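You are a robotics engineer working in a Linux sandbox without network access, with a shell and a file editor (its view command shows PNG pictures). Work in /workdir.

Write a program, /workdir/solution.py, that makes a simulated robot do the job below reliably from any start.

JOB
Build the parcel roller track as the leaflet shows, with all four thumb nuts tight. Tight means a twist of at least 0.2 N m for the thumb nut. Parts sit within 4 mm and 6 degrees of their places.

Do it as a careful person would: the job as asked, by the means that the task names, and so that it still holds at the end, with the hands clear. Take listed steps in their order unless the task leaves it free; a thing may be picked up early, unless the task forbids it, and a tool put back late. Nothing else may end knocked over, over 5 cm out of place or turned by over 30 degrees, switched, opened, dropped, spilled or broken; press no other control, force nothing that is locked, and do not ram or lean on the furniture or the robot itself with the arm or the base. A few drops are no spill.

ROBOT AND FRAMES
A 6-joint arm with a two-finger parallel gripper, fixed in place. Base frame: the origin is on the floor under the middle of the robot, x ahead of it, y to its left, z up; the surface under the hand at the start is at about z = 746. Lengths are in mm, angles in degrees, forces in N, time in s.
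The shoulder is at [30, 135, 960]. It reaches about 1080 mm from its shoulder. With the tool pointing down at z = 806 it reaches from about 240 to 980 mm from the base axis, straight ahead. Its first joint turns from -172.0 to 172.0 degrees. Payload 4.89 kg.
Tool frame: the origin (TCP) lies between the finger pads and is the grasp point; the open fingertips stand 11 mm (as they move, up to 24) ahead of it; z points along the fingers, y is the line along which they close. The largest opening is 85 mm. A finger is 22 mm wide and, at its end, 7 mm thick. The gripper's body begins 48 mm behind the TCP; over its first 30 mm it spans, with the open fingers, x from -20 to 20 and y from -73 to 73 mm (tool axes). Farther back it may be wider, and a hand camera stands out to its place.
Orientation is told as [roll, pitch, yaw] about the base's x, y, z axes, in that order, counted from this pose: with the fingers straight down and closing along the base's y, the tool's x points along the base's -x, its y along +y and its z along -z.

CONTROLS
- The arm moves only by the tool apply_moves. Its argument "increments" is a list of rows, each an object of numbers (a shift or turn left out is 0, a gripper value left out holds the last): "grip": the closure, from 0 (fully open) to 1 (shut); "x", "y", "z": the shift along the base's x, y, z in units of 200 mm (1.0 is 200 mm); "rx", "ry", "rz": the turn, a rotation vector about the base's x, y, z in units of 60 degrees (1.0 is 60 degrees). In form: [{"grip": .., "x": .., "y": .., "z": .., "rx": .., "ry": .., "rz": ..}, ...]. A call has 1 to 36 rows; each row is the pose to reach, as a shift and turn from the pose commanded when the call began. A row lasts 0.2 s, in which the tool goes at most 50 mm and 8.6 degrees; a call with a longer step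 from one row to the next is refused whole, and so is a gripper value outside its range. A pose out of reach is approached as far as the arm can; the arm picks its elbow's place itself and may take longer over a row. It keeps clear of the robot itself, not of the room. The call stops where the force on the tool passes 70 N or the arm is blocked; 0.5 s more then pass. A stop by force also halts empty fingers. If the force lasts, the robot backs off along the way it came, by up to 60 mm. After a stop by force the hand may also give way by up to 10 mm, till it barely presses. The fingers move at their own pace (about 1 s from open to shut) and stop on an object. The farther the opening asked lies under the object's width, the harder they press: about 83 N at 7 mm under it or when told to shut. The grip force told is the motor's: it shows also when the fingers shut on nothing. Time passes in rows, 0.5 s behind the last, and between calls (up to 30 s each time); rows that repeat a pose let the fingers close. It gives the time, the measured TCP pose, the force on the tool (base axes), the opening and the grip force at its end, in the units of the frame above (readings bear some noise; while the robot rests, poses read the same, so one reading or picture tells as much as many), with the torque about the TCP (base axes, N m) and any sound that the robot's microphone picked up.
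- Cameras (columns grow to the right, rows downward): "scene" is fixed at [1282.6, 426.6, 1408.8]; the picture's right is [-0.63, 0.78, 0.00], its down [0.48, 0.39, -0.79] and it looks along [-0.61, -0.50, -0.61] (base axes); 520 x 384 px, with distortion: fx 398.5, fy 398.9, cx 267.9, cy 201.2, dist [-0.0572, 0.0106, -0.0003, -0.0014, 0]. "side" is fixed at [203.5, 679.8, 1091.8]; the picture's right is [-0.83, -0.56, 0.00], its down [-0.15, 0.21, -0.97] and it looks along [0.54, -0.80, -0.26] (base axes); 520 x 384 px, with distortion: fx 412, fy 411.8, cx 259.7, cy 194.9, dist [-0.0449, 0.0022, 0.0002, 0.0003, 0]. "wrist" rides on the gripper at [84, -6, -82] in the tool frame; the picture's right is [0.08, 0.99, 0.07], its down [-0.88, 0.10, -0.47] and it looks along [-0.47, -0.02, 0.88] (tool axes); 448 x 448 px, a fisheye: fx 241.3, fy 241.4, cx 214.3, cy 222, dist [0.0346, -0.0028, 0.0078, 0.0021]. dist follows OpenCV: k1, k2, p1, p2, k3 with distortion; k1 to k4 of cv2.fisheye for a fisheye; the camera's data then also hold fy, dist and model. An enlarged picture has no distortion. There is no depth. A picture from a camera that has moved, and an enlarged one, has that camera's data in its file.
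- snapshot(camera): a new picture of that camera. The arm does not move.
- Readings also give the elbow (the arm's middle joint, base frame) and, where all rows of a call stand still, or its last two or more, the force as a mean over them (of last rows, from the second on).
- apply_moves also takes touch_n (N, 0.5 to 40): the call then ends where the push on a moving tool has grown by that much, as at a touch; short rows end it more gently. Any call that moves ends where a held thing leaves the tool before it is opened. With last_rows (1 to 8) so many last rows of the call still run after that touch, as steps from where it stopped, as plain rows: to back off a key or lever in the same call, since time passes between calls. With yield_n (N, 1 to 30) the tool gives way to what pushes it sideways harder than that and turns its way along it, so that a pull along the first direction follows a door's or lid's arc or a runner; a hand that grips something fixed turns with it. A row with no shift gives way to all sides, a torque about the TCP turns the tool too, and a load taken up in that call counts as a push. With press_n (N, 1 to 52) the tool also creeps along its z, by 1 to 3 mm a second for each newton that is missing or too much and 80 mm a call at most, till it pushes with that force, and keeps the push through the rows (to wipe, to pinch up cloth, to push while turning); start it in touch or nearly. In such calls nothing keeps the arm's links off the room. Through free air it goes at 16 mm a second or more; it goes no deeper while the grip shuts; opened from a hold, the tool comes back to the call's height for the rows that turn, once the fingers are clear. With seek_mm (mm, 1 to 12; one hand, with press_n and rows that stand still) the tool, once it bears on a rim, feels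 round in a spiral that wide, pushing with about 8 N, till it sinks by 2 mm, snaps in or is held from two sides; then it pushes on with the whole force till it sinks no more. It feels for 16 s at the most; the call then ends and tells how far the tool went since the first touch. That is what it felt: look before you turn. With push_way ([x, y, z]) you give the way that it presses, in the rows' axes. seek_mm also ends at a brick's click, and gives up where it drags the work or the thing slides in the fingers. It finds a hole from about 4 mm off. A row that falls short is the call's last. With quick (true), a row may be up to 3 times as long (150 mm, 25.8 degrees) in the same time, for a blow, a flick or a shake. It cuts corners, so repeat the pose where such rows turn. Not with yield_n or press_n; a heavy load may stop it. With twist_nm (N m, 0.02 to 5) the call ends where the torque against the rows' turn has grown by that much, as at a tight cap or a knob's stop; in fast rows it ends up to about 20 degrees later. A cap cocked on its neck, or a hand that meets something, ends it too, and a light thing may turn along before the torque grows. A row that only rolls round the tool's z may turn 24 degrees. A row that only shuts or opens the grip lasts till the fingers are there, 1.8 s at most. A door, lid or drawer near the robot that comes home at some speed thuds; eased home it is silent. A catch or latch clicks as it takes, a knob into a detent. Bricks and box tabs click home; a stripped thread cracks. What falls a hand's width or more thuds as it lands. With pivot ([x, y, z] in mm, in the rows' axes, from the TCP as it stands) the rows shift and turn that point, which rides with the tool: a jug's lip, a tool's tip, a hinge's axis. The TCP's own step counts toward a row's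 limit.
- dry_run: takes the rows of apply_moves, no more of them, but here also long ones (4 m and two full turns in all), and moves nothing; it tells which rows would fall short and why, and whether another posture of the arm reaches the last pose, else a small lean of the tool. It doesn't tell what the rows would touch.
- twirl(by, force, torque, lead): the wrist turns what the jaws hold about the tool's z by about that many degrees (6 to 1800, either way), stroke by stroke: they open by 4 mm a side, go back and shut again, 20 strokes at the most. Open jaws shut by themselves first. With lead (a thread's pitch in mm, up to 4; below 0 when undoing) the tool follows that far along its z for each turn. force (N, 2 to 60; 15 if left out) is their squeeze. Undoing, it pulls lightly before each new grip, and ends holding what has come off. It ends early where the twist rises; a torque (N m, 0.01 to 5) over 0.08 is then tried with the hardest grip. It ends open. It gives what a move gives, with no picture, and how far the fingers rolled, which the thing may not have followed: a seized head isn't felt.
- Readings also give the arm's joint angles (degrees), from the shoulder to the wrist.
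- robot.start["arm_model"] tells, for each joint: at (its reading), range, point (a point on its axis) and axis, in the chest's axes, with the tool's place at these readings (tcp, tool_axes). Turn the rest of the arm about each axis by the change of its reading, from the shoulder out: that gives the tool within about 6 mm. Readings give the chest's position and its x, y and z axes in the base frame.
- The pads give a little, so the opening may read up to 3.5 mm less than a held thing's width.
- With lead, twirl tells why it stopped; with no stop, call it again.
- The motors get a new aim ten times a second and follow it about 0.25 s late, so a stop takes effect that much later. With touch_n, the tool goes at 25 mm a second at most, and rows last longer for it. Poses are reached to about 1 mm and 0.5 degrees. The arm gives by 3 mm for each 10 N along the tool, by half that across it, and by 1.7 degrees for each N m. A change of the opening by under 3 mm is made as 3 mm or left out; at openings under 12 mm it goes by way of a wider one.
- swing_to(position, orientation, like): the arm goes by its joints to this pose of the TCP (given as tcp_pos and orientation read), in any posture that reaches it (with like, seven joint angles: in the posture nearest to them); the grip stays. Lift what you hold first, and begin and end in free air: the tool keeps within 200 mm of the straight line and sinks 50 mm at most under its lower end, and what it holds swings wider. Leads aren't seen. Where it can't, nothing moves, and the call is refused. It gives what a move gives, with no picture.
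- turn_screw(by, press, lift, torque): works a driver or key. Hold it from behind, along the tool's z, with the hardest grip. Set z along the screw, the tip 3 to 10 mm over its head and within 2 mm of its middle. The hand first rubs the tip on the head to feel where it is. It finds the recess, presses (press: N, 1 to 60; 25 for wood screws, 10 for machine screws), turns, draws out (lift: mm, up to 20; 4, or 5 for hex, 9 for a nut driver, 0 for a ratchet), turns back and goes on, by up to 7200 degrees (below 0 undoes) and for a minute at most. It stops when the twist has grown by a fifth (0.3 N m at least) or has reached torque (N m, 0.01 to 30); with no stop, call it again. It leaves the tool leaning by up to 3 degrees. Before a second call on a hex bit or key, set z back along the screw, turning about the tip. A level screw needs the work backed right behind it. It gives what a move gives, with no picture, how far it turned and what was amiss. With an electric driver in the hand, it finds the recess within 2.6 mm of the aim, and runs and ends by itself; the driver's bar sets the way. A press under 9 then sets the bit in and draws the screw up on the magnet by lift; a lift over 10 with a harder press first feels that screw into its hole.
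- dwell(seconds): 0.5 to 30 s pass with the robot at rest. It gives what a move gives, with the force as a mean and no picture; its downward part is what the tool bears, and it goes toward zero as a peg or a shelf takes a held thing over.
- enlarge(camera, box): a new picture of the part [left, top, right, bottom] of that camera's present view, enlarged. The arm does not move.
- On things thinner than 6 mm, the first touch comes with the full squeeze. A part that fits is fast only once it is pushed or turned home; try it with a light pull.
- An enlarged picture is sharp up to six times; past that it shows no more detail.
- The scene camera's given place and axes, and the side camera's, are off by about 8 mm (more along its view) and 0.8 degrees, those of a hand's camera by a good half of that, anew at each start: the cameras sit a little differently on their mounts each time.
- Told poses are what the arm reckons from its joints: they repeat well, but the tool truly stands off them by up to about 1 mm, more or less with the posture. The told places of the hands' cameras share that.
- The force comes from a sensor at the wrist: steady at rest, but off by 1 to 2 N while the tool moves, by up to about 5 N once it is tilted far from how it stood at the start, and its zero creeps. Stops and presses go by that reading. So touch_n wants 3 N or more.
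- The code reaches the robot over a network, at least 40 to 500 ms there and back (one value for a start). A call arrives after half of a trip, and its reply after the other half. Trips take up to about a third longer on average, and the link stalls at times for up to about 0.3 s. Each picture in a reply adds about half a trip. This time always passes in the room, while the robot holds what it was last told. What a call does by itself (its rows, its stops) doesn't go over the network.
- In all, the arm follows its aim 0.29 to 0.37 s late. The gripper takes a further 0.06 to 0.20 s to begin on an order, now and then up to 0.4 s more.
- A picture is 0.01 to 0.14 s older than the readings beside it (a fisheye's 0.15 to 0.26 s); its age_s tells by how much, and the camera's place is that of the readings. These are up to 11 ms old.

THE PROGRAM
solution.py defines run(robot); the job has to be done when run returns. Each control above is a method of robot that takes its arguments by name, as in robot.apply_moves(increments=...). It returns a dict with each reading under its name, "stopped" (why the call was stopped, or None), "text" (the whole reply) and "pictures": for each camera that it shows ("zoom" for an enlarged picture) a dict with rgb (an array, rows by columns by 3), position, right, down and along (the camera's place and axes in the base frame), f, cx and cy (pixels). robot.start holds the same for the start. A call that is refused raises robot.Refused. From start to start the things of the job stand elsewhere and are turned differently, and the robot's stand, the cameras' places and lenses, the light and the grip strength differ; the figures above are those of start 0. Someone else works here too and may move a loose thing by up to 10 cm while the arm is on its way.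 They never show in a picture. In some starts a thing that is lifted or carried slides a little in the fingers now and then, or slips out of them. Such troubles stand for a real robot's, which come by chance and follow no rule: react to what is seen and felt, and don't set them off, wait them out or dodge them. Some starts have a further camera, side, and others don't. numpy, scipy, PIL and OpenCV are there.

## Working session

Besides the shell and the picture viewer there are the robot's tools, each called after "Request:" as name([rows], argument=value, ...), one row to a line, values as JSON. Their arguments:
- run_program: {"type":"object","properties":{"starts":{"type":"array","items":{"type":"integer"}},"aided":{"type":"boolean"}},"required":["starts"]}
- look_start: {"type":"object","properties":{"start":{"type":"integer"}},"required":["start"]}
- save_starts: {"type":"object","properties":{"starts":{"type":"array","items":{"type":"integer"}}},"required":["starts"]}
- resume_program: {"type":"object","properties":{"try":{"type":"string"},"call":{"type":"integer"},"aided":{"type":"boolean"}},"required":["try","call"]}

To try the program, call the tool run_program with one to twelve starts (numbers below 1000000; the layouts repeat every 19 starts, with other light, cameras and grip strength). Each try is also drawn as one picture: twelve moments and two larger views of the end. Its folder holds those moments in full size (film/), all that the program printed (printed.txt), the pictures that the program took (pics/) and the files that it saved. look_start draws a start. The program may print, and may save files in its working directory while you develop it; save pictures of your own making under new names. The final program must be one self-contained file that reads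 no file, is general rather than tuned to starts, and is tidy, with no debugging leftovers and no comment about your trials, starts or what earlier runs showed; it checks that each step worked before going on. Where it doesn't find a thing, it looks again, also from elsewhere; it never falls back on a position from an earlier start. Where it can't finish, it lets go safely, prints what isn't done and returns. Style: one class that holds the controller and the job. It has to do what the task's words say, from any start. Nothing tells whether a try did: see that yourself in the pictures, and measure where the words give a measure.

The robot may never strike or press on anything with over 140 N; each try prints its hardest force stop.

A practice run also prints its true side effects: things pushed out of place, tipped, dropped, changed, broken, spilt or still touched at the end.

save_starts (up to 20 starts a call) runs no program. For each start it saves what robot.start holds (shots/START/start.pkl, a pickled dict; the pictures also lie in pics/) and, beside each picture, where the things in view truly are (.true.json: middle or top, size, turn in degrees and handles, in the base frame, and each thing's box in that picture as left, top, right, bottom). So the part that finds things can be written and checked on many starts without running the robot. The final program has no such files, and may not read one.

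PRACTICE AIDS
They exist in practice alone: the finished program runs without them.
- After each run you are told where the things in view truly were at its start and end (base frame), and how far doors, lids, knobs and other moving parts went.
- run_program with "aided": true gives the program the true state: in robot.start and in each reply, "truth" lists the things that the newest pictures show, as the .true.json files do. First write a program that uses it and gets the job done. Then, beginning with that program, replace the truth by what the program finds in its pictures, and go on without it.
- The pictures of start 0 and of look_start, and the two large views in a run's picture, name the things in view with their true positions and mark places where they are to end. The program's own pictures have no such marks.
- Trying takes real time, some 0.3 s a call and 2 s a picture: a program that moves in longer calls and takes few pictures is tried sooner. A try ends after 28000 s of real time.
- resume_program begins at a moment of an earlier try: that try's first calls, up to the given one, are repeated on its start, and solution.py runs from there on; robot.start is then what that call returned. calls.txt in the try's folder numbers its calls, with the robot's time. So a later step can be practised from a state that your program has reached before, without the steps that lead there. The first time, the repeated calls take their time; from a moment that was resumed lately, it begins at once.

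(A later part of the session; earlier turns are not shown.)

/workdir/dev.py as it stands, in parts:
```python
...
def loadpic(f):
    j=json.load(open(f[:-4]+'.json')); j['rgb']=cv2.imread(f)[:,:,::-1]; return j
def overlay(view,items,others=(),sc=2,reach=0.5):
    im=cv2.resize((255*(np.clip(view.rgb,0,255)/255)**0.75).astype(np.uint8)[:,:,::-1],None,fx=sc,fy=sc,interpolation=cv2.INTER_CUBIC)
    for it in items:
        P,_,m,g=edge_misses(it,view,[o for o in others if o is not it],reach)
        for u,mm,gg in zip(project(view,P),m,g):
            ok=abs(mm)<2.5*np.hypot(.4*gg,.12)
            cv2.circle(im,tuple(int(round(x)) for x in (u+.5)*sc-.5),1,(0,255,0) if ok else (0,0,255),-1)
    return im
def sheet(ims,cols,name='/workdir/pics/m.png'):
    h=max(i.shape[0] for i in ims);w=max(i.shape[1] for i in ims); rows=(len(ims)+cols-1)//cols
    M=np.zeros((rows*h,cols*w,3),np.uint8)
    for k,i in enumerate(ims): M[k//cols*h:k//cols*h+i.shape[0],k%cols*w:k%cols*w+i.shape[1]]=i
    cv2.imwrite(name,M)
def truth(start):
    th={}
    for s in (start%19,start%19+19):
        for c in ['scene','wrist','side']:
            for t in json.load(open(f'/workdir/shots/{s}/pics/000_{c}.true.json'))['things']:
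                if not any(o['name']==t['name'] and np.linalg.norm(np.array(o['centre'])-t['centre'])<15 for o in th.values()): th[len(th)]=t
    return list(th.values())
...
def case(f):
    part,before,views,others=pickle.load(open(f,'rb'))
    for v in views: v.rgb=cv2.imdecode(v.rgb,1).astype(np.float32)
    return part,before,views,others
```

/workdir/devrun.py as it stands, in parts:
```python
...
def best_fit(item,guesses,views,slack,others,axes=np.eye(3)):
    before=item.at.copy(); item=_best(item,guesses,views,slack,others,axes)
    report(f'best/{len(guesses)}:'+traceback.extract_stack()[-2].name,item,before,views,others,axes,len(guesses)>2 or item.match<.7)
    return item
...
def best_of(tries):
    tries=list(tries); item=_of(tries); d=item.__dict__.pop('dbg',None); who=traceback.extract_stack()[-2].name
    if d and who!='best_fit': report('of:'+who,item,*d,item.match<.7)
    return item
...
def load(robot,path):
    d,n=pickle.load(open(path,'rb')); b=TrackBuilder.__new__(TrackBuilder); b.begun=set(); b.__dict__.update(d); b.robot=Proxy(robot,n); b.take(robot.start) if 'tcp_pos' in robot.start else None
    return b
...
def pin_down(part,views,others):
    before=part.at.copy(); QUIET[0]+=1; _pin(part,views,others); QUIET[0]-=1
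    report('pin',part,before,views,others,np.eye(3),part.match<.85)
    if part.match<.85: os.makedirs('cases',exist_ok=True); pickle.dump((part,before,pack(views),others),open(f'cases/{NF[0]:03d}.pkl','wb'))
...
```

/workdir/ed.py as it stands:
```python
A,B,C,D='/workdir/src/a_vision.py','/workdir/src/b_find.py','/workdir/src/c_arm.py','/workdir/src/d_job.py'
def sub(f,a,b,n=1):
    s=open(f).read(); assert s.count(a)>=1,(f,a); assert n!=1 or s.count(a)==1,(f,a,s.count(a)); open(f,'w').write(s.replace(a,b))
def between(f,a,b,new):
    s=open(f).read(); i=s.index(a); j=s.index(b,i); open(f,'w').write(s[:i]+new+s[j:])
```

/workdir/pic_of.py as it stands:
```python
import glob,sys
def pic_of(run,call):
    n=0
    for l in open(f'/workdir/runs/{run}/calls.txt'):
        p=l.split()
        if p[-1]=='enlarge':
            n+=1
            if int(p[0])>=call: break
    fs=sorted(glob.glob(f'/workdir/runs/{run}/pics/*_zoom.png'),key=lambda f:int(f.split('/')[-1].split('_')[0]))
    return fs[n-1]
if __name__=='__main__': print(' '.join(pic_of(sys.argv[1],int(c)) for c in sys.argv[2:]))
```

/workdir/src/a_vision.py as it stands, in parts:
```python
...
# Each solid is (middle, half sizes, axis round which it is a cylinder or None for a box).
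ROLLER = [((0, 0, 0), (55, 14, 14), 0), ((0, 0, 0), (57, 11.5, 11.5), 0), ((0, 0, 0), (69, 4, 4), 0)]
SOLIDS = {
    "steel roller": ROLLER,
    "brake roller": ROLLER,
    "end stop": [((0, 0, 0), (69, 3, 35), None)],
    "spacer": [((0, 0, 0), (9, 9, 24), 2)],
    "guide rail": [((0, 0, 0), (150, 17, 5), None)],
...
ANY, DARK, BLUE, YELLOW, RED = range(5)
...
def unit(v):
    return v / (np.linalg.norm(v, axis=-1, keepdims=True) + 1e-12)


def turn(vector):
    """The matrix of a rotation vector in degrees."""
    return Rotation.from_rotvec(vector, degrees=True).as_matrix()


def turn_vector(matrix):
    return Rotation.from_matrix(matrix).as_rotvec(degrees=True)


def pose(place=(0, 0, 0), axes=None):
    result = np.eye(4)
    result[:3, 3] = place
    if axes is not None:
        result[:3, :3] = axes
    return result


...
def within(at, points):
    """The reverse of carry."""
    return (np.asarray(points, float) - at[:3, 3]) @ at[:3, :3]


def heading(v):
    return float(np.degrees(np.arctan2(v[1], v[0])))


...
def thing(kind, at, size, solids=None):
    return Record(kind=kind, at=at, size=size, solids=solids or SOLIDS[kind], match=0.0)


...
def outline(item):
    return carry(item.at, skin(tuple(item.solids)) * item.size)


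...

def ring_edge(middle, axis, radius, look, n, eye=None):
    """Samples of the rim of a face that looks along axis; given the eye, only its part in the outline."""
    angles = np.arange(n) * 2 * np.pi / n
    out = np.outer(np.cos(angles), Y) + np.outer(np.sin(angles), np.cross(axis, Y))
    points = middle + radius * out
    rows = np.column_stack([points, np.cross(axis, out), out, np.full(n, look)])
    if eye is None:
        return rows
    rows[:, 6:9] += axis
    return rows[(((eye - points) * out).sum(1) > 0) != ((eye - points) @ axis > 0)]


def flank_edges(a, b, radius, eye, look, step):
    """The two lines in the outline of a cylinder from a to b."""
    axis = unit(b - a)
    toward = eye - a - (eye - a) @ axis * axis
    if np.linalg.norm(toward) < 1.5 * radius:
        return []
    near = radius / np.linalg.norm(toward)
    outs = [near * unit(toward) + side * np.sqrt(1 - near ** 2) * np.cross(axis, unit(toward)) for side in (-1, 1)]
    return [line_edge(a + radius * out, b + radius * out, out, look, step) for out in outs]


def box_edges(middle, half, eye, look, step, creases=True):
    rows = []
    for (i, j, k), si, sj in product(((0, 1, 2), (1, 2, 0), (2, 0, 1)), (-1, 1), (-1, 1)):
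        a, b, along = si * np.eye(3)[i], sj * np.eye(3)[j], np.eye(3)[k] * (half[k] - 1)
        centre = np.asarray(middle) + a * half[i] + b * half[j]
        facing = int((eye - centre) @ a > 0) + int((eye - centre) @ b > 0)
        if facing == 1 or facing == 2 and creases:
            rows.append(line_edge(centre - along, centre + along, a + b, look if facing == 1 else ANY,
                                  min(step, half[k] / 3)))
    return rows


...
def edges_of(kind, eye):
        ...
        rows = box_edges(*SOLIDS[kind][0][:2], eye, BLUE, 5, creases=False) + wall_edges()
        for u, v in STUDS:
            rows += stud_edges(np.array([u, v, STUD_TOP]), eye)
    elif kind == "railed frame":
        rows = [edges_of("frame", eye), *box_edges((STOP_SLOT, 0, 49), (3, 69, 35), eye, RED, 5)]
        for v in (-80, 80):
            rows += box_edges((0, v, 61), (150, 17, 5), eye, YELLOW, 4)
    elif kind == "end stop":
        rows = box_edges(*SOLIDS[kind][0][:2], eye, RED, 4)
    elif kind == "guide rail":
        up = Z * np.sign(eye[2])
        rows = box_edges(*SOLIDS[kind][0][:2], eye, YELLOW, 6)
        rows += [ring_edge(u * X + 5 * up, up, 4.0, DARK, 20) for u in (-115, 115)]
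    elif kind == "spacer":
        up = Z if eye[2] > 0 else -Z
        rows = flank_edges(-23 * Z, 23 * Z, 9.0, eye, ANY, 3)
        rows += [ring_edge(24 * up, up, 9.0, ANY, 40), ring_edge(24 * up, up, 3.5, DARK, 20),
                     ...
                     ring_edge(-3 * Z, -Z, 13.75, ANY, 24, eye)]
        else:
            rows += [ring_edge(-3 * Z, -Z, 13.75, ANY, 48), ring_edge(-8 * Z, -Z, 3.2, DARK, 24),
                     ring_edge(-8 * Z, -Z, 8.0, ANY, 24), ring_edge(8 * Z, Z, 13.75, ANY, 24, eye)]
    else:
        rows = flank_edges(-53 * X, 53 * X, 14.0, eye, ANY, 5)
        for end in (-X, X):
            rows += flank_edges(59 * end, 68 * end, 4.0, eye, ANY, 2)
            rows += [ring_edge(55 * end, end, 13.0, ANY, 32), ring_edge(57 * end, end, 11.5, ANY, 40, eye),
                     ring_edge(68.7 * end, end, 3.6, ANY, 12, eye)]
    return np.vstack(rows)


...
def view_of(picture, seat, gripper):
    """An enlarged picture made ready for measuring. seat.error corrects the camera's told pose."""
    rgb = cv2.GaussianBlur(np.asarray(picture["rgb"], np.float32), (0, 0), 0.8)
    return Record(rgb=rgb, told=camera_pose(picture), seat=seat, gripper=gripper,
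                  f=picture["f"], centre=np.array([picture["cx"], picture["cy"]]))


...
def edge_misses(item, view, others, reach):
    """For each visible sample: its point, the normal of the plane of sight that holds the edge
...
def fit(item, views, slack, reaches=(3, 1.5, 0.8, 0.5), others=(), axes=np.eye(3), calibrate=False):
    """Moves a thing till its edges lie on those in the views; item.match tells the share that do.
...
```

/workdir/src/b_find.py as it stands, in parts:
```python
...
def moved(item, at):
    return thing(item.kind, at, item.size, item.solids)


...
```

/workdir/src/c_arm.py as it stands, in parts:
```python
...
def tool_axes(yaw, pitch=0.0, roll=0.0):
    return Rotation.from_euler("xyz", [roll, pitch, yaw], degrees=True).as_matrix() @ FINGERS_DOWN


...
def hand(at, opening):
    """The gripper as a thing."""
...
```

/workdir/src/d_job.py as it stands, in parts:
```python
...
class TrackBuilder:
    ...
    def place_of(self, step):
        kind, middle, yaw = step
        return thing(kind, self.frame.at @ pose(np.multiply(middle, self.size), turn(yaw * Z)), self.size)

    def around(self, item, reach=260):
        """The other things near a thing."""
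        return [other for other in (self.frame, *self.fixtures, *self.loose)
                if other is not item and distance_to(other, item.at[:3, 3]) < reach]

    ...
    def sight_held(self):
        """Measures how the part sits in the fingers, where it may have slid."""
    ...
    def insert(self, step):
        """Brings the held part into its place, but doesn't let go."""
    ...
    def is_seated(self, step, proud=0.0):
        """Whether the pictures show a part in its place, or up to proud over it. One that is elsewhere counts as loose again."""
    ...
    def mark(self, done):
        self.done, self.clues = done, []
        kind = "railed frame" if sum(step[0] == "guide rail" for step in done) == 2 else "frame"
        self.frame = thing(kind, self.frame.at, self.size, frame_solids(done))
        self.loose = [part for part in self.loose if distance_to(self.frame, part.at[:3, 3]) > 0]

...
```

View /workdir/pics/m.png

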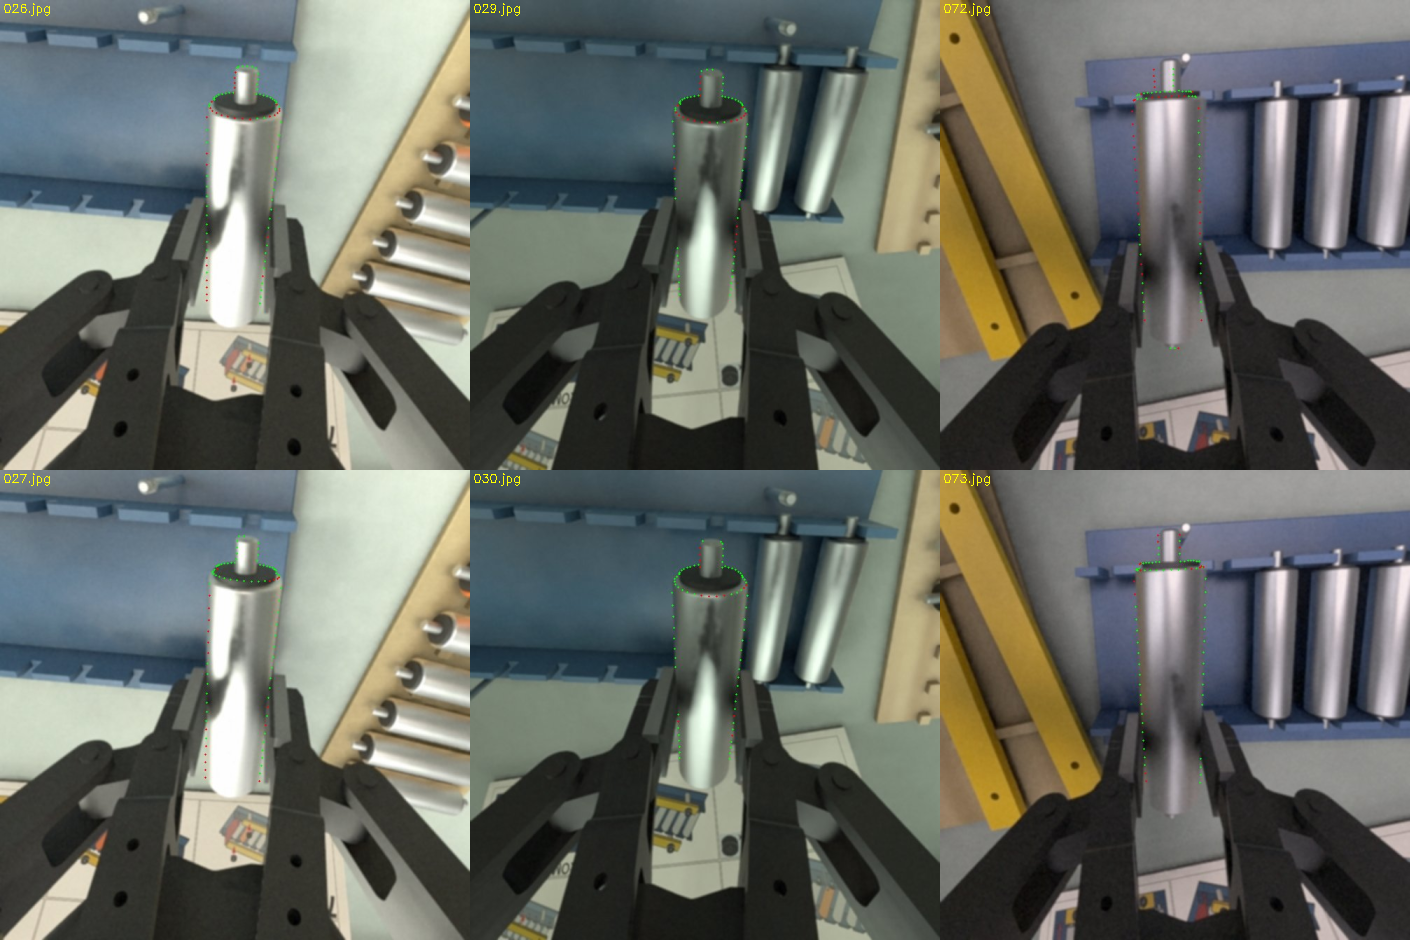

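```bash
cd /workdir && grep -n "fit:sight_held\|^#.*insert" runs/022_start40/log.txt | grep -B1 "sight_held" | grep -v "^--" | cut -c1-70 | sed -n '1,2p;15,16p'; grep -n "fit:sight_held\|^#.*insert" runs/022_start41/log.txt | grep -B1 "sight_held" | grep -v "^--" | cut -c1-70 | sed -n '13,16p'
```

```text
55:#64 t119 go<travel<insert 14r d[169.2, -135.8, 40.9]  p[623.8, 271.
56:   fit:sight_held26 steel roller m0.67 sc0.00 at[623.6, 271.6, 856.
236:#216 t465 go<travel<insert 14r d[178.7, -384.9, 41.0]  p[711.2, 53
237:   fit:sight_held77 brake roller m0.88 sc0.00 at[711.5, 53.1, 856.
201:#192 t372 go<travel<insert 17r d[72.0, -451.2, 42.7]  p[622.9, -0.
202:   fit:sight_held72 steel roller m0.62 sc0.00 at[599.2, -0.6, 863.
227:#213 t427 go<travel<insert 15r d[4.8, -388.2, 43.5]  p[596.7, 40.4
228:   fit:sight_held79 brake roller m0.87 sc0.00 at[596.4, 40.6, 863.
```

```bash
cd /workdir && python - <<'E'
from pic_of import pic_of
import cv2,numpy as np
ims=[]
for r,c in (('022_start40',65),('022_start40',217),('022_start41',193)):
    im=cv2.imread(pic_of(r,c)); 
    ims.append(np.vstack([cv2.resize(im[45:135,175:285],None,fx=4,fy=4,interpolation=cv2.INTER_CUBIC),cv2.resize(im[270:340,170:280],None,fx=4,fy=4,interpolation=cv2.INTER_CUBIC)]))
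cv2.imwrite('pics/m.png',np.hstack(ims))
E
```

```text
(no output)
```

View /workdir/pics/m.png

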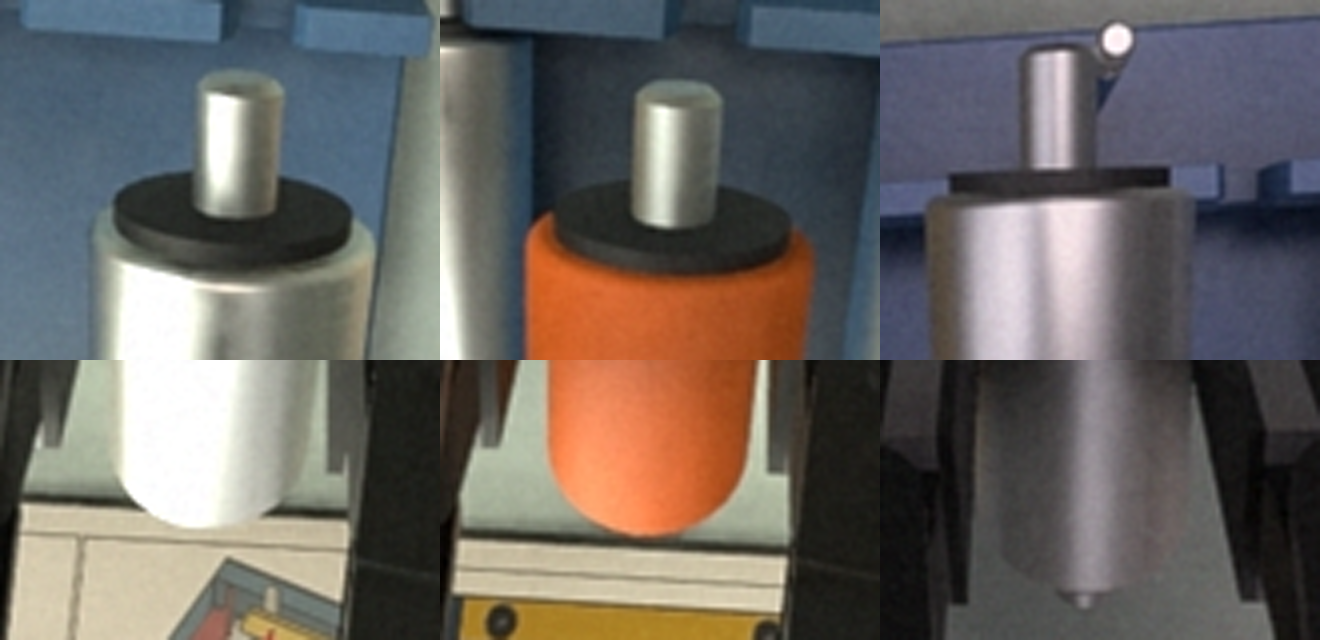

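```bash
cd /workdir && cp -r src src_v3 && python - <<'E'
from ed import *
sub(A,'ROLLER = [((0, 0, 0), (55, 14, 14), 0),','ROLLER = [((0, 0, 0), (53.5, 14, 14), 0),')
between(A,'def ring_edge','def flank_edges','''def ring_edge(middle, axis, radius, look, n, eye=None, rounding=0.0):
    """Samples of the rim of a face that looks along axis; given the eye, only its part in the outline."""
    angles = np.arange(n) * 2 * np.pi / n
    out = np.outer(np.cos(angles), Y) + np.outer(np.sin(angles), np.cross(axis, Y))
    points = middle + radius * out
    rows = np.column_stack([points, np.cross(axis, out), out, np.full(n, look)])
    if eye is None:
        return rows
    outside, above = ((eye - points) * out).sum(1), (eye - points) @ axis
    rows[:, 6:9] = unit(np.abs(above)[:, None] * out + np.outer(np.abs(outside), axis))
    rows[:, :3] += rounding * (rows[:, 6:9] - out - axis)
    return rows[(outside > 0) != (above > 0)]


''')
sub(A,'''            rows += [ring_edge(55 * end, end, 13.0, ANY, 32), ring_edge(57 * end, end, 11.5, ANY, 40, eye),
                     ring_edge(68.7 * end, end, 3.6, ANY, 12, eye)]
''','''            rows += [ring_edge(55 * end, end, 14.0, ANY, 32, eye, 1.5), ring_edge(57 * end, end, 11.5, ANY, 40, eye),
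                     ring_edge(69 * end, end, 4.0, ANY, 12, eye, 0.6)]
            if eye @ end > 55:
                rows.append(ring_edge(55 * end, end, 11.5, ANY, 32))
''')
E
cat > t40.py <<'E'
"""residuals by edge group of rollers over saved cases"""
import sys; sys.path.insert(0,'/workdir')
import dev
from dev import *
import collections
G=collections.defaultdict(list); M=[]
for f in sorted(glob.glob('runs/022_*/cases/*.pkl')+glob.glob('runs/019_*/cases/*.pkl')):
    part,before,views,others=case(f)
    if 'roller' not in part.kind or part.match<.58: continue
    old=part.match; at=part.at; part.solids=ROLLER
    fit(part,views,(5,5,5,.3,.3,5),(1.5,1,.6,.4),others); M.append((old,part.match))
    for v in views:
        P,_,m,g=edge_misses(part,v,others,1.0); L=within(part.at,P)/part.size; x=np.abs(L[:,0]); rr=np.hypot(L[:,1],L[:,2])
        for xx,r_,mm,gg in zip(x,rr,m,g):
            k='flank' if xx<53.4 else 'rim' if r_>12 else 'foot' if xx<55.5 else 'cap' if xx<57.5 else 'pin' if xx<68.2 else 'tip'
            G[k].append((mm,gg))
print(np.mean(M,0),np.min(M,0),len(M))
for k,v in G.items():
    v=np.array(v); m=v[:,0]; print(k,len(m),'found',np.isfinite(m).mean().round(2),np.nanpercentile(m,(10,25,50,75,90)),'ok',(np.abs(m)<2.5*np.hypot(.4*v[:,1],.12)).mean().round(2),v[:,1].mean().round(2))
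E
python t40.py
```

```text
[0.73 0.72] [0.58 0.54] 91
flank 7958 found 0.94 [-0.19 -0.05  0.02  0.13  0.48] ok 0.83 0.42
pin 2051 found 0.82 [-0.46 -0.1   0.1   0.58  1.05] ok 0.5 0.41
rim 4779 found 0.92 [-0.39 -0.07  0.09  0.35  0.62] ok 0.72 0.41
cap 6004 found 0.95 [-0.43 -0.13  0.01  0.18  0.59] ok 0.77 0.41
tip 2022 found 0.86 [-0.31  0.04  0.43  0.72  0.93] ok 0.45 0.4
foot 1634 found 0.97 [-0.91 -0.5  -0.05  0.17  0.42] ok 0.61 0.34
```

```bash
cd /workdir && cat > held.py <<'E'
"""in-hand cases from logs: (name, part as expected, view, tool)"""
import sys,re; sys.path.insert(0,'/workdir')
from dev import *
from pic_of import pic_of
def held_cases(runs,kinds):
    for run in runs:
        d,_=pickle.load(open(glob.glob(f'/workdir/runs/{run}/state_1[a-z]*.pkl')[0],'rb')); first=False
        for l in open(f'/workdir/runs/{run}/log.txt'):
            m=re.match(r'#(\d+) .* p(\[[^]]*\]) o(\[[^]]*\]).* w([\d.]+)',l)
            if m: call,tool,w=int(m[1]),pose(eval(m[2]),tool_axes(*eval(m[3])[::-1])),float(m[4])
            if 'grip<fetch' in l: first=True
            m=re.match(r'\s+fit:sight_held(\d+) ([a-z ]+) m([\d.]+).* at(\[[^]]*\]) d(\[[^]]*\])',l)
            if m and m[2] in kinds and first:
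                first=False
                at=pose(np.array(eval(m[4]))-tool[:3,:3]@eval(m[5]),turn((heading(tool[:3,1])-90)*Z))
                yield f'{run}/{m[1]}',thing(m[2],at,d['size']),view_of(loadpic(pic_of(run,call+1)),d['seat'],hand(tool,w)),tool
R22=['022_start39','022_start40','022_start41','022_start45','022_start56','019_start0','019_start10','019_start9']
E
cat > t41.py <<'E'
from held import *
import collections
for kind in ('brake roller','steel roller'):
  G=collections.defaultdict(list); D=[]
  for name,part,v,tool in held_cases(R22,[kind]):
    ax=tool[:3,:3]; b=part.at
    fit(part,[v],(2,1,2,.2,2,2),(2,1.5,1,.6,.4),axes=ax); D.append([part.match,*(part.at-b)[:3,3]@ax,*turn_vector(part.at[:3,:3]@b[:3,:3].T)@ax])
    P,_,m,g=edge_misses(part,v,[],1.0); L=within(part.at,P)/part.size; x=np.abs(L[:,0]); rr=np.hypot(L[:,1],L[:,2]); near=within(tool,P)[:,0]>0
    for xx,r_,mm,gg,nn in zip(x,rr,m,g,near):
        k='flank' if xx<53.2 and r_>13.99 else 'rim' if r_>12 else 'foot' if xx<55.5 else 'cap' if xx<57.5 else 'pin' if r_>3.999 else 'tip'
        G[k,bool(nn)].append((mm,gg))
  print(kind,len(D),np.mean(D,0),np.std(D,0),np.min(D,0)[0])
  for k,v in sorted(G.items()):
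    v=np.array(v); m=v[:,0]; print(' ',k,len(m),'found',np.isfinite(m).mean().round(2),np.nanpercentile(m,(10,25,50,75,90)),'ok',(np.abs(m)<2.5*np.hypot(.4*v[:,1],.12)).mean().round(2),v[:,1].mean().round(2))
E
python t41.py
```

```text
brake roller 8 [ 0.89 -0.19 -0.21  0.04  0.    0.01  0.06] [0.03 0.4  0.31 0.42 0.   0.24 0.07] 0.8205128205128205
  ('cap', False) 46 found 0.96 [-0.65 -0.59 -0.45 -0.32 -0.21] ok 0.54 0.45
  ('cap', True) 134 found 0.94 [-0.14 -0.07 -0.02  0.06  0.19] ok 0.87 0.41
  ('flank', False) 146 found 1.0 [-0.32 -0.01  0.07  0.22  0.46] ok 0.95 0.52
  ('flank', True) 159 found 0.99 [-0.16 -0.06 -0.01  0.04  0.12] ok 0.94 0.43
  ('foot', True) 137 found 1.0 [-0.28 -0.08  0.    0.1   0.26] ok 0.93 0.37
  ('pin', True) 75 found 0.93 [-0.08 -0.05  0.04  0.16  0.57] ok 0.77 0.38
  ('rim', False) 119 found 1.0 [-0.19 -0.04  0.03  0.1   0.23] ok 0.96 0.48
  ('rim', True) 46 found 1.0 [-0.22 -0.1  -0.01  0.03  0.09] ok 0.96 0.4
  ('tip', False) 15 found 1.0 [-0.69 -0.53 -0.25 -0.04  0.04] ok 0.73 0.5
  ('tip', True) 49 found 0.98 [-0.12 -0.02  0.09  0.25  0.54] ok 0.84 0.37
steel roller 57 [ 0.82 -0.   -0.19  0.49  0.   -0.04  0.12] [0.06 0.4  0.4  0.69 0.   0.31 0.17] 0.6532258064516129
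  ('cap', False) 361 found 0.99 [-0.6  -0.51 -0.38 -0.17  0.01] ok 0.78 0.45
  ('cap', True) 953 found 1.0 [-0.08 -0.03 -0.    0.06  0.16] ok 0.97 0.4
  ('flank', False) 1030 found 0.93 [-0.51 -0.11  0.03  0.19  0.49] ok 0.81 0.52
  ('flank', True) 1179 found 0.94 [-0.12 -0.06 -0.    0.07  0.25] ok 0.88 0.43
  ('foot', True) 946 found 0.92 [-1.01 -0.51 -0.05  0.08  0.21] ok 0.67 0.37
  ('pin', False) 3 found 1.0 [-0.28 -0.17  0.01  0.92  1.47] ok 0.67 0.54
  ('pin', True) 536 found 0.89 [-0.09 -0.04  0.06  0.55  1.12] ok 0.64 0.39
  ('rim', False) 843 found 0.94 [-0.13 -0.03  0.03  0.11  0.34] ok 0.88 0.48
  ('rim', True) 346 found 0.94 [-0.24 -0.08  0.01  0.14  0.63] ok 0.75 0.4
  ('tip', False) 115 found 0.94 [-0.57 -0.37 -0.01  0.21  0.56] ok 0.77 0.49
  ('tip', True) 357 found 0.96 [-0.15 -0.06  0.05  0.24  0.39] ok 0.89 0.37
```

```bash
cd /workdir && python - <<'E'
from ed import *
sub(A,'ring_edge(69 * end, end, 4.0, ANY, 12, eye, 0.6)','ring_edge(68.8 * end, end, 4.0, ANY, 12, eye, 0.6)')
sub(A,'''def box_edges(middle, half, eye, look, step, creases=True):
    rows = []''','''def box_edges(middle, half, eye, look, step, creases=True):
    """The edges of a box. The short ones get their share of samples too, as they alone fix it lengthwise."""
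    rows = []''')
sub(A,'min(step, half[k] / 3)))','min(step, (half[k] - 1) / (6 if creases else 2))))')
sub(A,'rows = box_edges(*SOLIDS[kind][0][:2], eye, RED, 4)','rows = box_edges(*SOLIDS[kind][0][:2], eye, RED, 7)')
E
cat > t42.py <<'E'
from held import *
def sight(part,tool,v,gain):
    axes=tool[:3,:3]; held=np.linalg.inv(tool)@part.at; part=moved(part,part.at)
    fit(part,[v],(2,0.5,0.7,0.2,0.7,0.2),(2,1,0.6,0.4),axes=axes); m0=part.match
    guesses=[tool@pose([x,0,18+z],turn(tilt*Y))@pose(-18*Z)@held for x,z,tilt in product((-9,0,9),(-5,0,5),(-16,-8,0,8,16))]
    slid=best_fit(part,guesses,[v],(6,0.5,6,0.2,8,0.2),(),axes)
    return part,slid
def err(a,b,tool):
    return np.round([(a.at-b)[:3,3]@tool[:3,0],(a.at-b)[:3,3]@tool[:3,2],turn_vector(a.at[:3,:3]@b[:3,:3].T)@tool[:3,1]],1)
rng=np.random.default_rng(1)
for k,(name,part,v,tool) in enumerate(held_cases(R22,sys.argv[1].split(','))):
    if k%int(sys.argv[2]): continue
    t=part.at; a,b=sight(part,tool,v,0); out=f'{name[4:]:12} {a.match:.2f} {err(a,t,tool)} {b.match:.2f} {err(b,t,tool)}'; t=a.at
    d=rng.uniform(-1,1,3)*[8,5,10]
    a,b=sight(moved(part,tool@pose([d[0],0,18+d[1]],turn(d[2]*Y))@pose(-18*Z)@np.linalg.inv(tool)@t),tool,v,0)
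    print(out,'| off',np.round(d),f'{a.match:.2f} {b.match:.2f} {err(b,t,tool)}')
E
python t42.py "end stop" 1; python t42.py "steel roller" 4
```

```text
start39/77   0.70 [ 0.7  0.3 -0.6] 0.77 [ 1.1  4.6 -1.7] | off [ 0.  5. -7.] 0.49 0.77 [ 0.5  3.4 -1.1]
start40/83   0.80 [-0.3  0.3  0.4] 0.83 [-0.3  0.4  0.4] | off [ 7. -2. -2.] 0.59 0.83 [-0.  0. -0.]
start41/85   0.87 [ 0.6 -0.8  0.2] 0.98 [ 1.3 -5.7 -0.1] | off [ 5. -1.  1.] 0.51 0.98 [ 0.7 -4.9 -0.3]
start41/105  0.87 [-0.2 -0.9  0.7] 0.89 [ 0.6 -5.9  0.4] | off [-8.  3.  1.] 0.67 0.89 [ 0.8 -5.2 -0.3]
start45/91   0.90 [ 0.2 -1.  -0.1] 0.94 [ 0.4 -0.7 -0.6] | off [-3.  3. -4.] 0.73 0.94 [ 0.2  0.3 -0.5]
start56/77   0.89 [0.4 0.2 0.8] 0.89 [0.4 0.2 0.8] | off [-1. -4. -2.] 0.72 0.89 [0. 0. 0.]
start0/90    0.95 [ 0.2 -0.7 -0. ] 0.96 [-0.1 -1.2  0.6] | off [-5. -2.  5.] 0.71 0.91 [ 0.  -0.1  0. ]
start10/122  0.85 [-0.3  0.1 -0.3] 0.83 [-0.6  2.4 -0.2] | off [-4. -0. 10.] 0.44 0.89 [ -6.   -6.7 -11.5]
start9/108   0.97 [ 0.2 -0.2 -0.5] 0.97 [ 0.2 -0.2 -0.5] | off [7. 2. 1.] 0.57 0.97 [-0. -0. -0.]
start39/15   0.84 [-0.6  0.4 -0.2] 0.83 [-0.7  0.7 -0.5] | off [ 0.  5. -7.] 0.62 0.83 [-0.1  0.2 -0.3]
start39/43   0.73 [-0.1  0.3  0.3] 0.78 [-0.  -0.7  1.6] | off [ 7. -2. -2.] 0.43 0.78 [ 0.1 -1.   1.3]
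start40/33   0.79 [0.3 0.6 0.2] 0.78 [ 0.1  1.  -0.1] | off [ 5. -1.  1.] 0.38 0.78 [-0.2  0.4 -0.3]
start40/63   0.79 [ 0.6  0.1 -0.1] 0.79 [ 0.6  0.3 -0.2] | off [-8.  3.  1.] 0.60 0.79 [-0.1  0.2 -0.1]
start41/44   0.79 [ 0.1  0.3 -0. ] 0.79 [-0.   0.6 -0.3] | off [-3.  3. -4.] 0.60 0.79 [-0.1  0.3 -0.3]
start41/72   0.47 [0.3 0.2 0.3] 0.65 [ 1.  -2.9  6.9] | off [-1. -4. -2.] 0.37 0.70 [ 0.6 -1.5  4.5]
start45/52   0.84 [ 0.7  0.2 -0.2] 0.83 [ 0.6  0.5 -0.5] | off [-5. -2.  5.] 0.51 0.82 [-0.1  0.2 -0.2]
start56/15   0.88 [-0.3 -0.4  0.1] 0.89 [-0.2 -0.6  0.2] | off [-4. -0. 10.] 0.41 0.90 [ 0.1 -0.2  0.1]
start56/43   0.87 [-0.7 -0.1 -0.2] 0.87 [-0.7 -0.1 -0.3] | off [7. 2. 1.] 0.46 0.87 [-0.  0. -0.]
start0/23    0.84 [0.2 0.2 0.1] 0.84 [0.2 0.3 0.1] | off [-4. -3.  9.] 0.40 0.84 [-0.   0.1 -0. ]
start0/51    0.65 [ 0.3  0.3 -0.2] 0.85 [-0.2  3.2  0.1] | off [ 0. -4.  2.] 0.50 0.86 [-0.5  2.9  0.3]
start10/32   0.83 [0.8 0.6 0.4] 0.83 [0.7 0.9 0.4] | off [4. 1. 8.] 0.44 0.83 [-0.1  0.2 -0. ]
start10/95   0.83 [ 0.9  0.3 -0.1] 0.83 [ 0.8  0.5 -0.3] | off [-7.  0. -1.] 0.56 0.83 [-0.1  0.3 -0.3]
start9/69    0.87 [-0.2  0.4  0.1] 0.89 [-0.3  0.5 -0.1] | off [-7.  1.  7.] 0.45 0.88 [-0.1  0.2 -0.1]
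start9/95    0.96 [-0.  -0.1 -0.1] 0.96 [-0.  -0.1 -0.1] | off [ 1. -2.  7.] 0.58 0.96 [ 0. -0. -0.]
```

```bash
cd /workdir && cat > t43.py <<'E'
from held import *
def seated_cases(runs,kinds):
    for run in runs:
        pend=None
        for l in open(f'/workdir/runs/{run}/log.txt'):
            m=re.match(r'#(\d+) .* p(\[[^]]*\]) o(\[[^]]*\]).* w([\d.]+)',l)
            if m: call,tool,w=int(m[1]),pose(eval(m[2]),tool_axes(*eval(m[3])[::-1])),float(m[4])
            if l.startswith('STEP') and 'carry' in l: k=int(l.split()[1]); pend=None
            m=re.match(r'\s+of:is_seated(\d+) ([a-z ]+) m([\d.]+)',l)
            if m and m[2] in kinds: pend=(k,call,tool,w,float(m[3]),m[1])
            if l.startswith('=== saved') and pend:
                d,_=pickle.load(open(f'/workdir/runs/{run}/state_{l.split()[2]}.pkl','rb')); b=TrackBuilder.__new__(TrackBuilder); b.__dict__.update(d)
                k,c,t,w_,m0,nn=pend; pend=None; step=b.steps[k]; b.mark([s for s in b.done if s!=step])
                yield f'{run}/{nn}',b,step,view_of(loadpic(pic_of(run,c+2)),d['seat'],hand(t,w_)),m0
if __name__=='__main__':
  R=[];ims=[]
  for name,b,step,v,m0 in seated_cases(R22[:5],[sys.argv[1]]):
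    place=b.place_of(step); plays=eval(sys.argv[2])
    part=best_of(fit(moved(place,place.at@pose([play,0,0])),[v],(2,2,0.3,0.2,0.2,1),(2,1.5,1,0.6),b.around(place)) for play in plays)
    R.append((m0,part.match,within(place.at,part.at[:3,3])[0]))
    if part.match<.58: ims.append(overlay(v,[part],b.around(place),sc=1.2))
  R=np.array(R); print(np.sort(R[:,0])); print(np.sort(R[:,1])); print(R[:,2])
  if ims: sheet(ims[:6],3)
E
python t43.py "steel roller" "(-2,0,2)";
```

```text
[0.44 0.48 0.48 0.49 0.5  0.52 0.53 0.54 0.56 0.57 0.57 0.58 0.58 0.58 0.58 0.59 0.59 0.59 0.59 0.6  0.6  0.61 0.61 0.62 0.62 0.62 0.62 0.63 0.63 0.64 0.65 0.65 0.65
 0.66 0.66 0.66 0.66 0.66 0.67 0.67 0.68 0.69 0.71 0.71 0.72 0.73 0.73 0.73 0.74 0.74 0.74 0.75 0.75 0.75 0.75 0.75 0.76 0.76 0.77 0.77 0.78 0.78 0.78 0.79 0.79 0.8
 0.8  0.8  0.83 0.9 ]
[0.51 0.52 0.52 0.53 0.55 0.55 0.56 0.57 0.57 0.58 0.58 0.58 0.59 0.59 0.59 0.59 0.6  0.6  0.6  0.62 0.62 0.63 0.63 0.63 0.63 0.63 0.63 0.63 0.63 0.64 0.64 0.64 0.65
 0.65 0.65 0.65 0.66 0.67 0.67 0.68 0.69 0.69 0.69 0.7  0.7  0.71 0.72 0.72 0.72 0.73 0.73 0.73 0.74 0.75 0.75 0.75 0.75 0.76 0.76 0.77 0.77 0.77 0.77 0.77 0.78 0.78
 0.8  0.81 0.82 0.84]
[ 0.26  0.24  0.27  0.41  0.6   0.16  0.13  0.37  0.08  0.    0.14  0.58  0.44  0.66  0.49 -1.37  0.44 -0.16  1.35  0.74 -1.15  0.5  -1.55  0.37 -0.43  2.01  0.12 -1.45
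  0.8   0.14  0.71  1.31  0.85 -0.99  1.28  0.06 -0.51 -1.02  0.39  0.66 -1.08  1.84  1.17  1.36  0.97  1.49  1.18  0.97 -0.85  1.04  0.89  0.49  1.37  0.87  0.3  -1.11
  0.01  0.3   0.41  0.79  0.11  0.27  0.2  -0.27  0.04 -1.38  0.31  0.05  0.19  0.35]
```

View /workdir/pics/m.png

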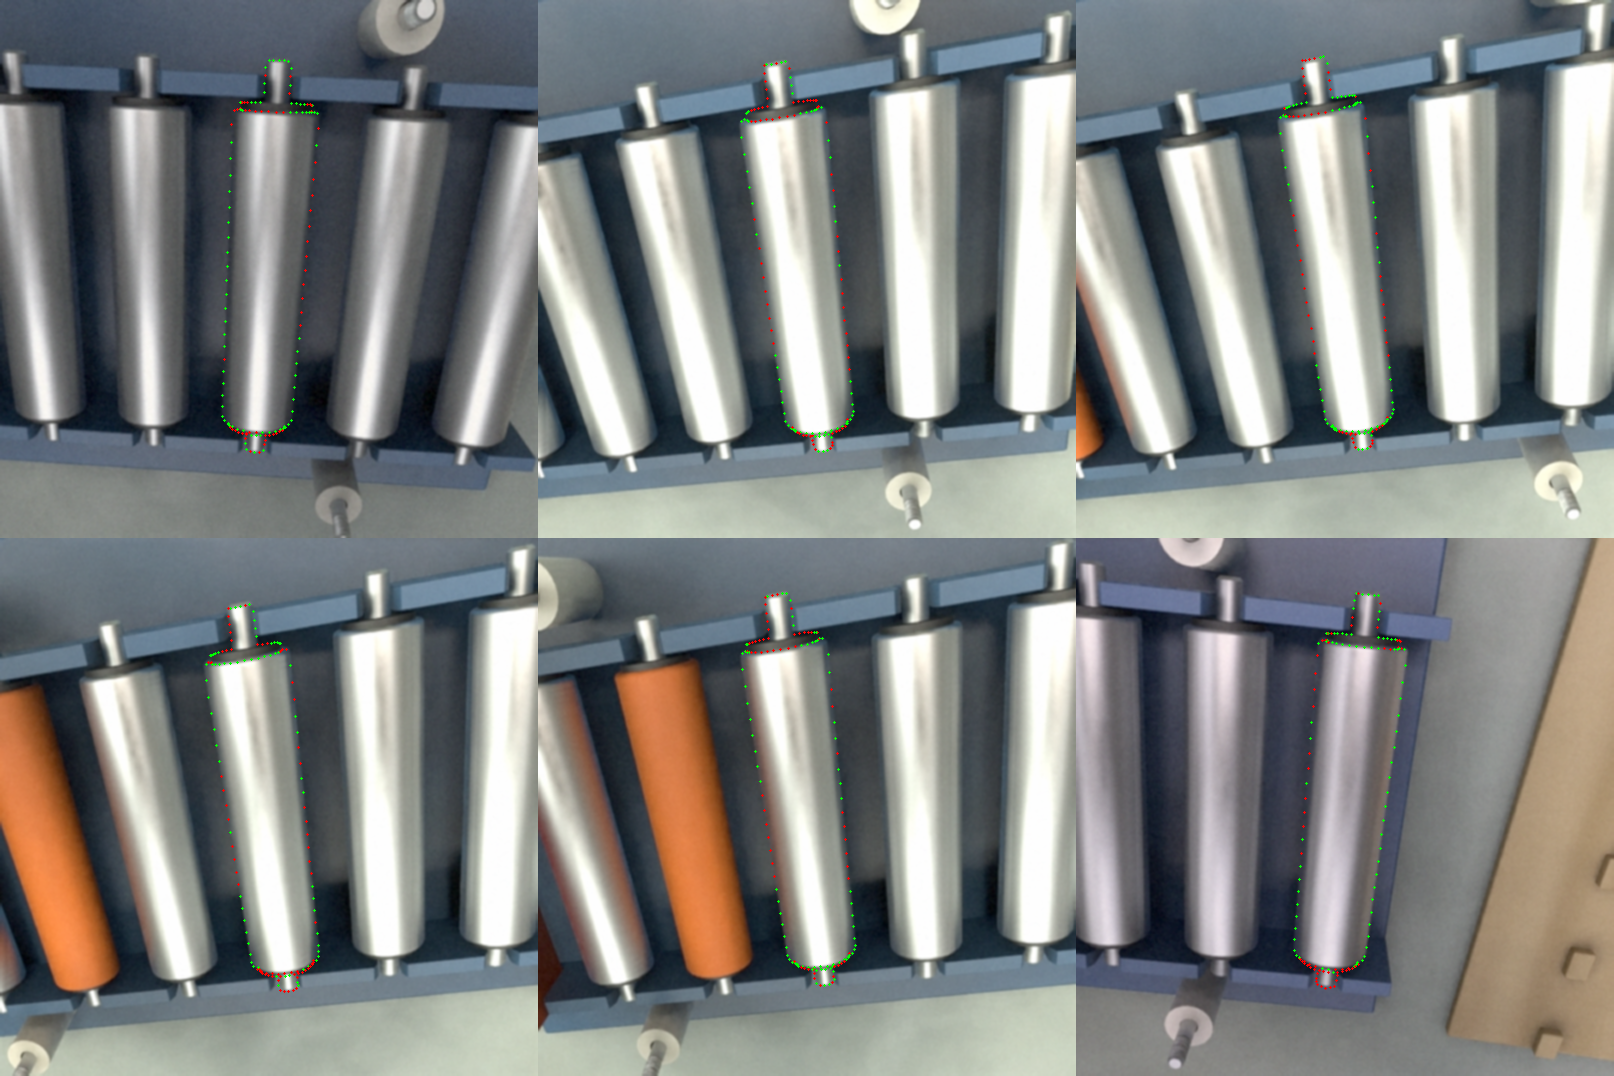

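```bash
cd /workdir && python - <<'E'
from held import *
import collections
for s in (39,40,41,56):
    T={t['name']:t for t in truth(s)}; d,_=pickle.load(open(f'runs/022_start{s}/state_end.pkl','rb'))
    print(s,round(d['size'],4),[(n,t['size']) for n,t in T.items() if 'stop' in n or 'frame' in n], d['seat'].error[:3,3],turn_vector(d['seat'].error[:3,:3]))
for f in sorted(glob.glob('runs/022_*/cases/*.pkl')+glob.glob('runs/019_*/cases/*.pkl')):
    part,before,views,others=case(f)
    if part.kind!='end stop': continue
    old=part.match; at=part.at; part.at=before; pin_down(part,views,others)
    G=collections.defaultdict(list)
    for k,v in enumerate(views[:2]):
        P,_,m,g=edge_misses(part,v,others,1.5); L=within(part.at,P)/part.size
        for l,mm in zip(L,m): G[k,tuple(int(x) for x in np.sign(l)*(np.abs(l)>np.array([69,3,35])-.01))].append(mm)
    print(f[9:],f'{old:.2f} {part.match:.2f}',(part.at-at)[:3,3],' '.join(f"{k}{''.join('-0+'[x+1] for x in e)}:{np.nanmedian(v):.1f}" for (k,e),v in G.items() if abs(np.nanmedian(v))>.4))
E
```

```text
39 0.9682 [('track frame', [368.0, 190.0, 76.0]), ('end stop', [6.0, 134.0, 68.0])] [-4.01  2.49 -1.61] [0.14 0.24 0.62]
40 0.9324 [('track frame', [354.0, 183.0, 74.0]), ('end stop', [6.0, 129.0, 65.0])] [ 3.14 -3.62 -9.18] [-0.4  -0.15  0.6 ]
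41 0.9955 [('track frame', [379.0, 195.0, 79.0]), ('end stop', [6.0, 138.0, 70.0])] [ 2.23 -5.23 -1.57] [-0.08 -0.25 -0.18]
56 0.9386 [('track frame', [356.0, 184.0, 74.0]), ('end stop', [6.0, 129.0, 66.0])] [ 0.91 -3.23  6.42] [-0.01 -0.16 -0.15]
start0/cases/085.pkl 0.64 0.79 [-0.4  -0.42 -0.02] 00--:-0.4 1++0:0.6 10+-:0.9
start0/cases/088.pkl 0.81 0.82 [-0.2  -0.08  0.17] 1++0:0.7 10+-:-1.1
start10/cases/120.pkl 0.68 0.72 [-0.01 -0.03 -0.09] 0+-0:-1.1 00+-:-0.6 0+0-:0.7 1--0:-0.6 10-+:0.7
start10/cases/127.pkl 0.70 0.68 [-0.06 -0.05 -0.11] 0--0:-0.4 00-+:0.8 0+0+:1.0 1++0:1.1 10-+:0.5 1+0+:1.0
start39/cases/075.pkl 0.56 0.67 [-0.5  -0.54  0.03] 00--:-0.5 00++:-0.6 1++0:0.6 10-+:0.5 10+-:-0.9
start39/cases/085.pkl 0.59 0.64 [ -2.56  -1.78 -10.43] 0--0:1.3 00-+:1.4 1-+0:0.6 1+0+:0.8
start40/cases/081.pkl 0.75 0.82 [-0.32 -0.16 -0.33] 00+-:-1.3 0-0+:0.7 1++0:0.6 10+-:-1.3 10++:0.7
start41/cases/083.pkl 0.71 0.83 [-0.35 -0.15  0.32] 1++0:0.6
start41/cases/101.pkl 0.22 0.31 [ -0.22  -2.13 -22.92] 1++0:0.9
start41/cases/103.pkl 0.70 0.84 [-0.03 -0.87  0.43] 0--0:0.5 1++0:0.5 10+-:-0.6
start45/cases/089.pkl 0.76 0.78 [-0.03 -0.08  0.02] 1++0:0.6 10+-:0.6 1-0+:-0.4 1+0+:0.5
start56/cases/075.pkl 0.79 0.87 [-0.12  0.02 -1.04] 0+0+:0.4 1--0:0.7 10-+:0.4<stdin>:14: RuntimeWarning: All-NaN slice encountered
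```

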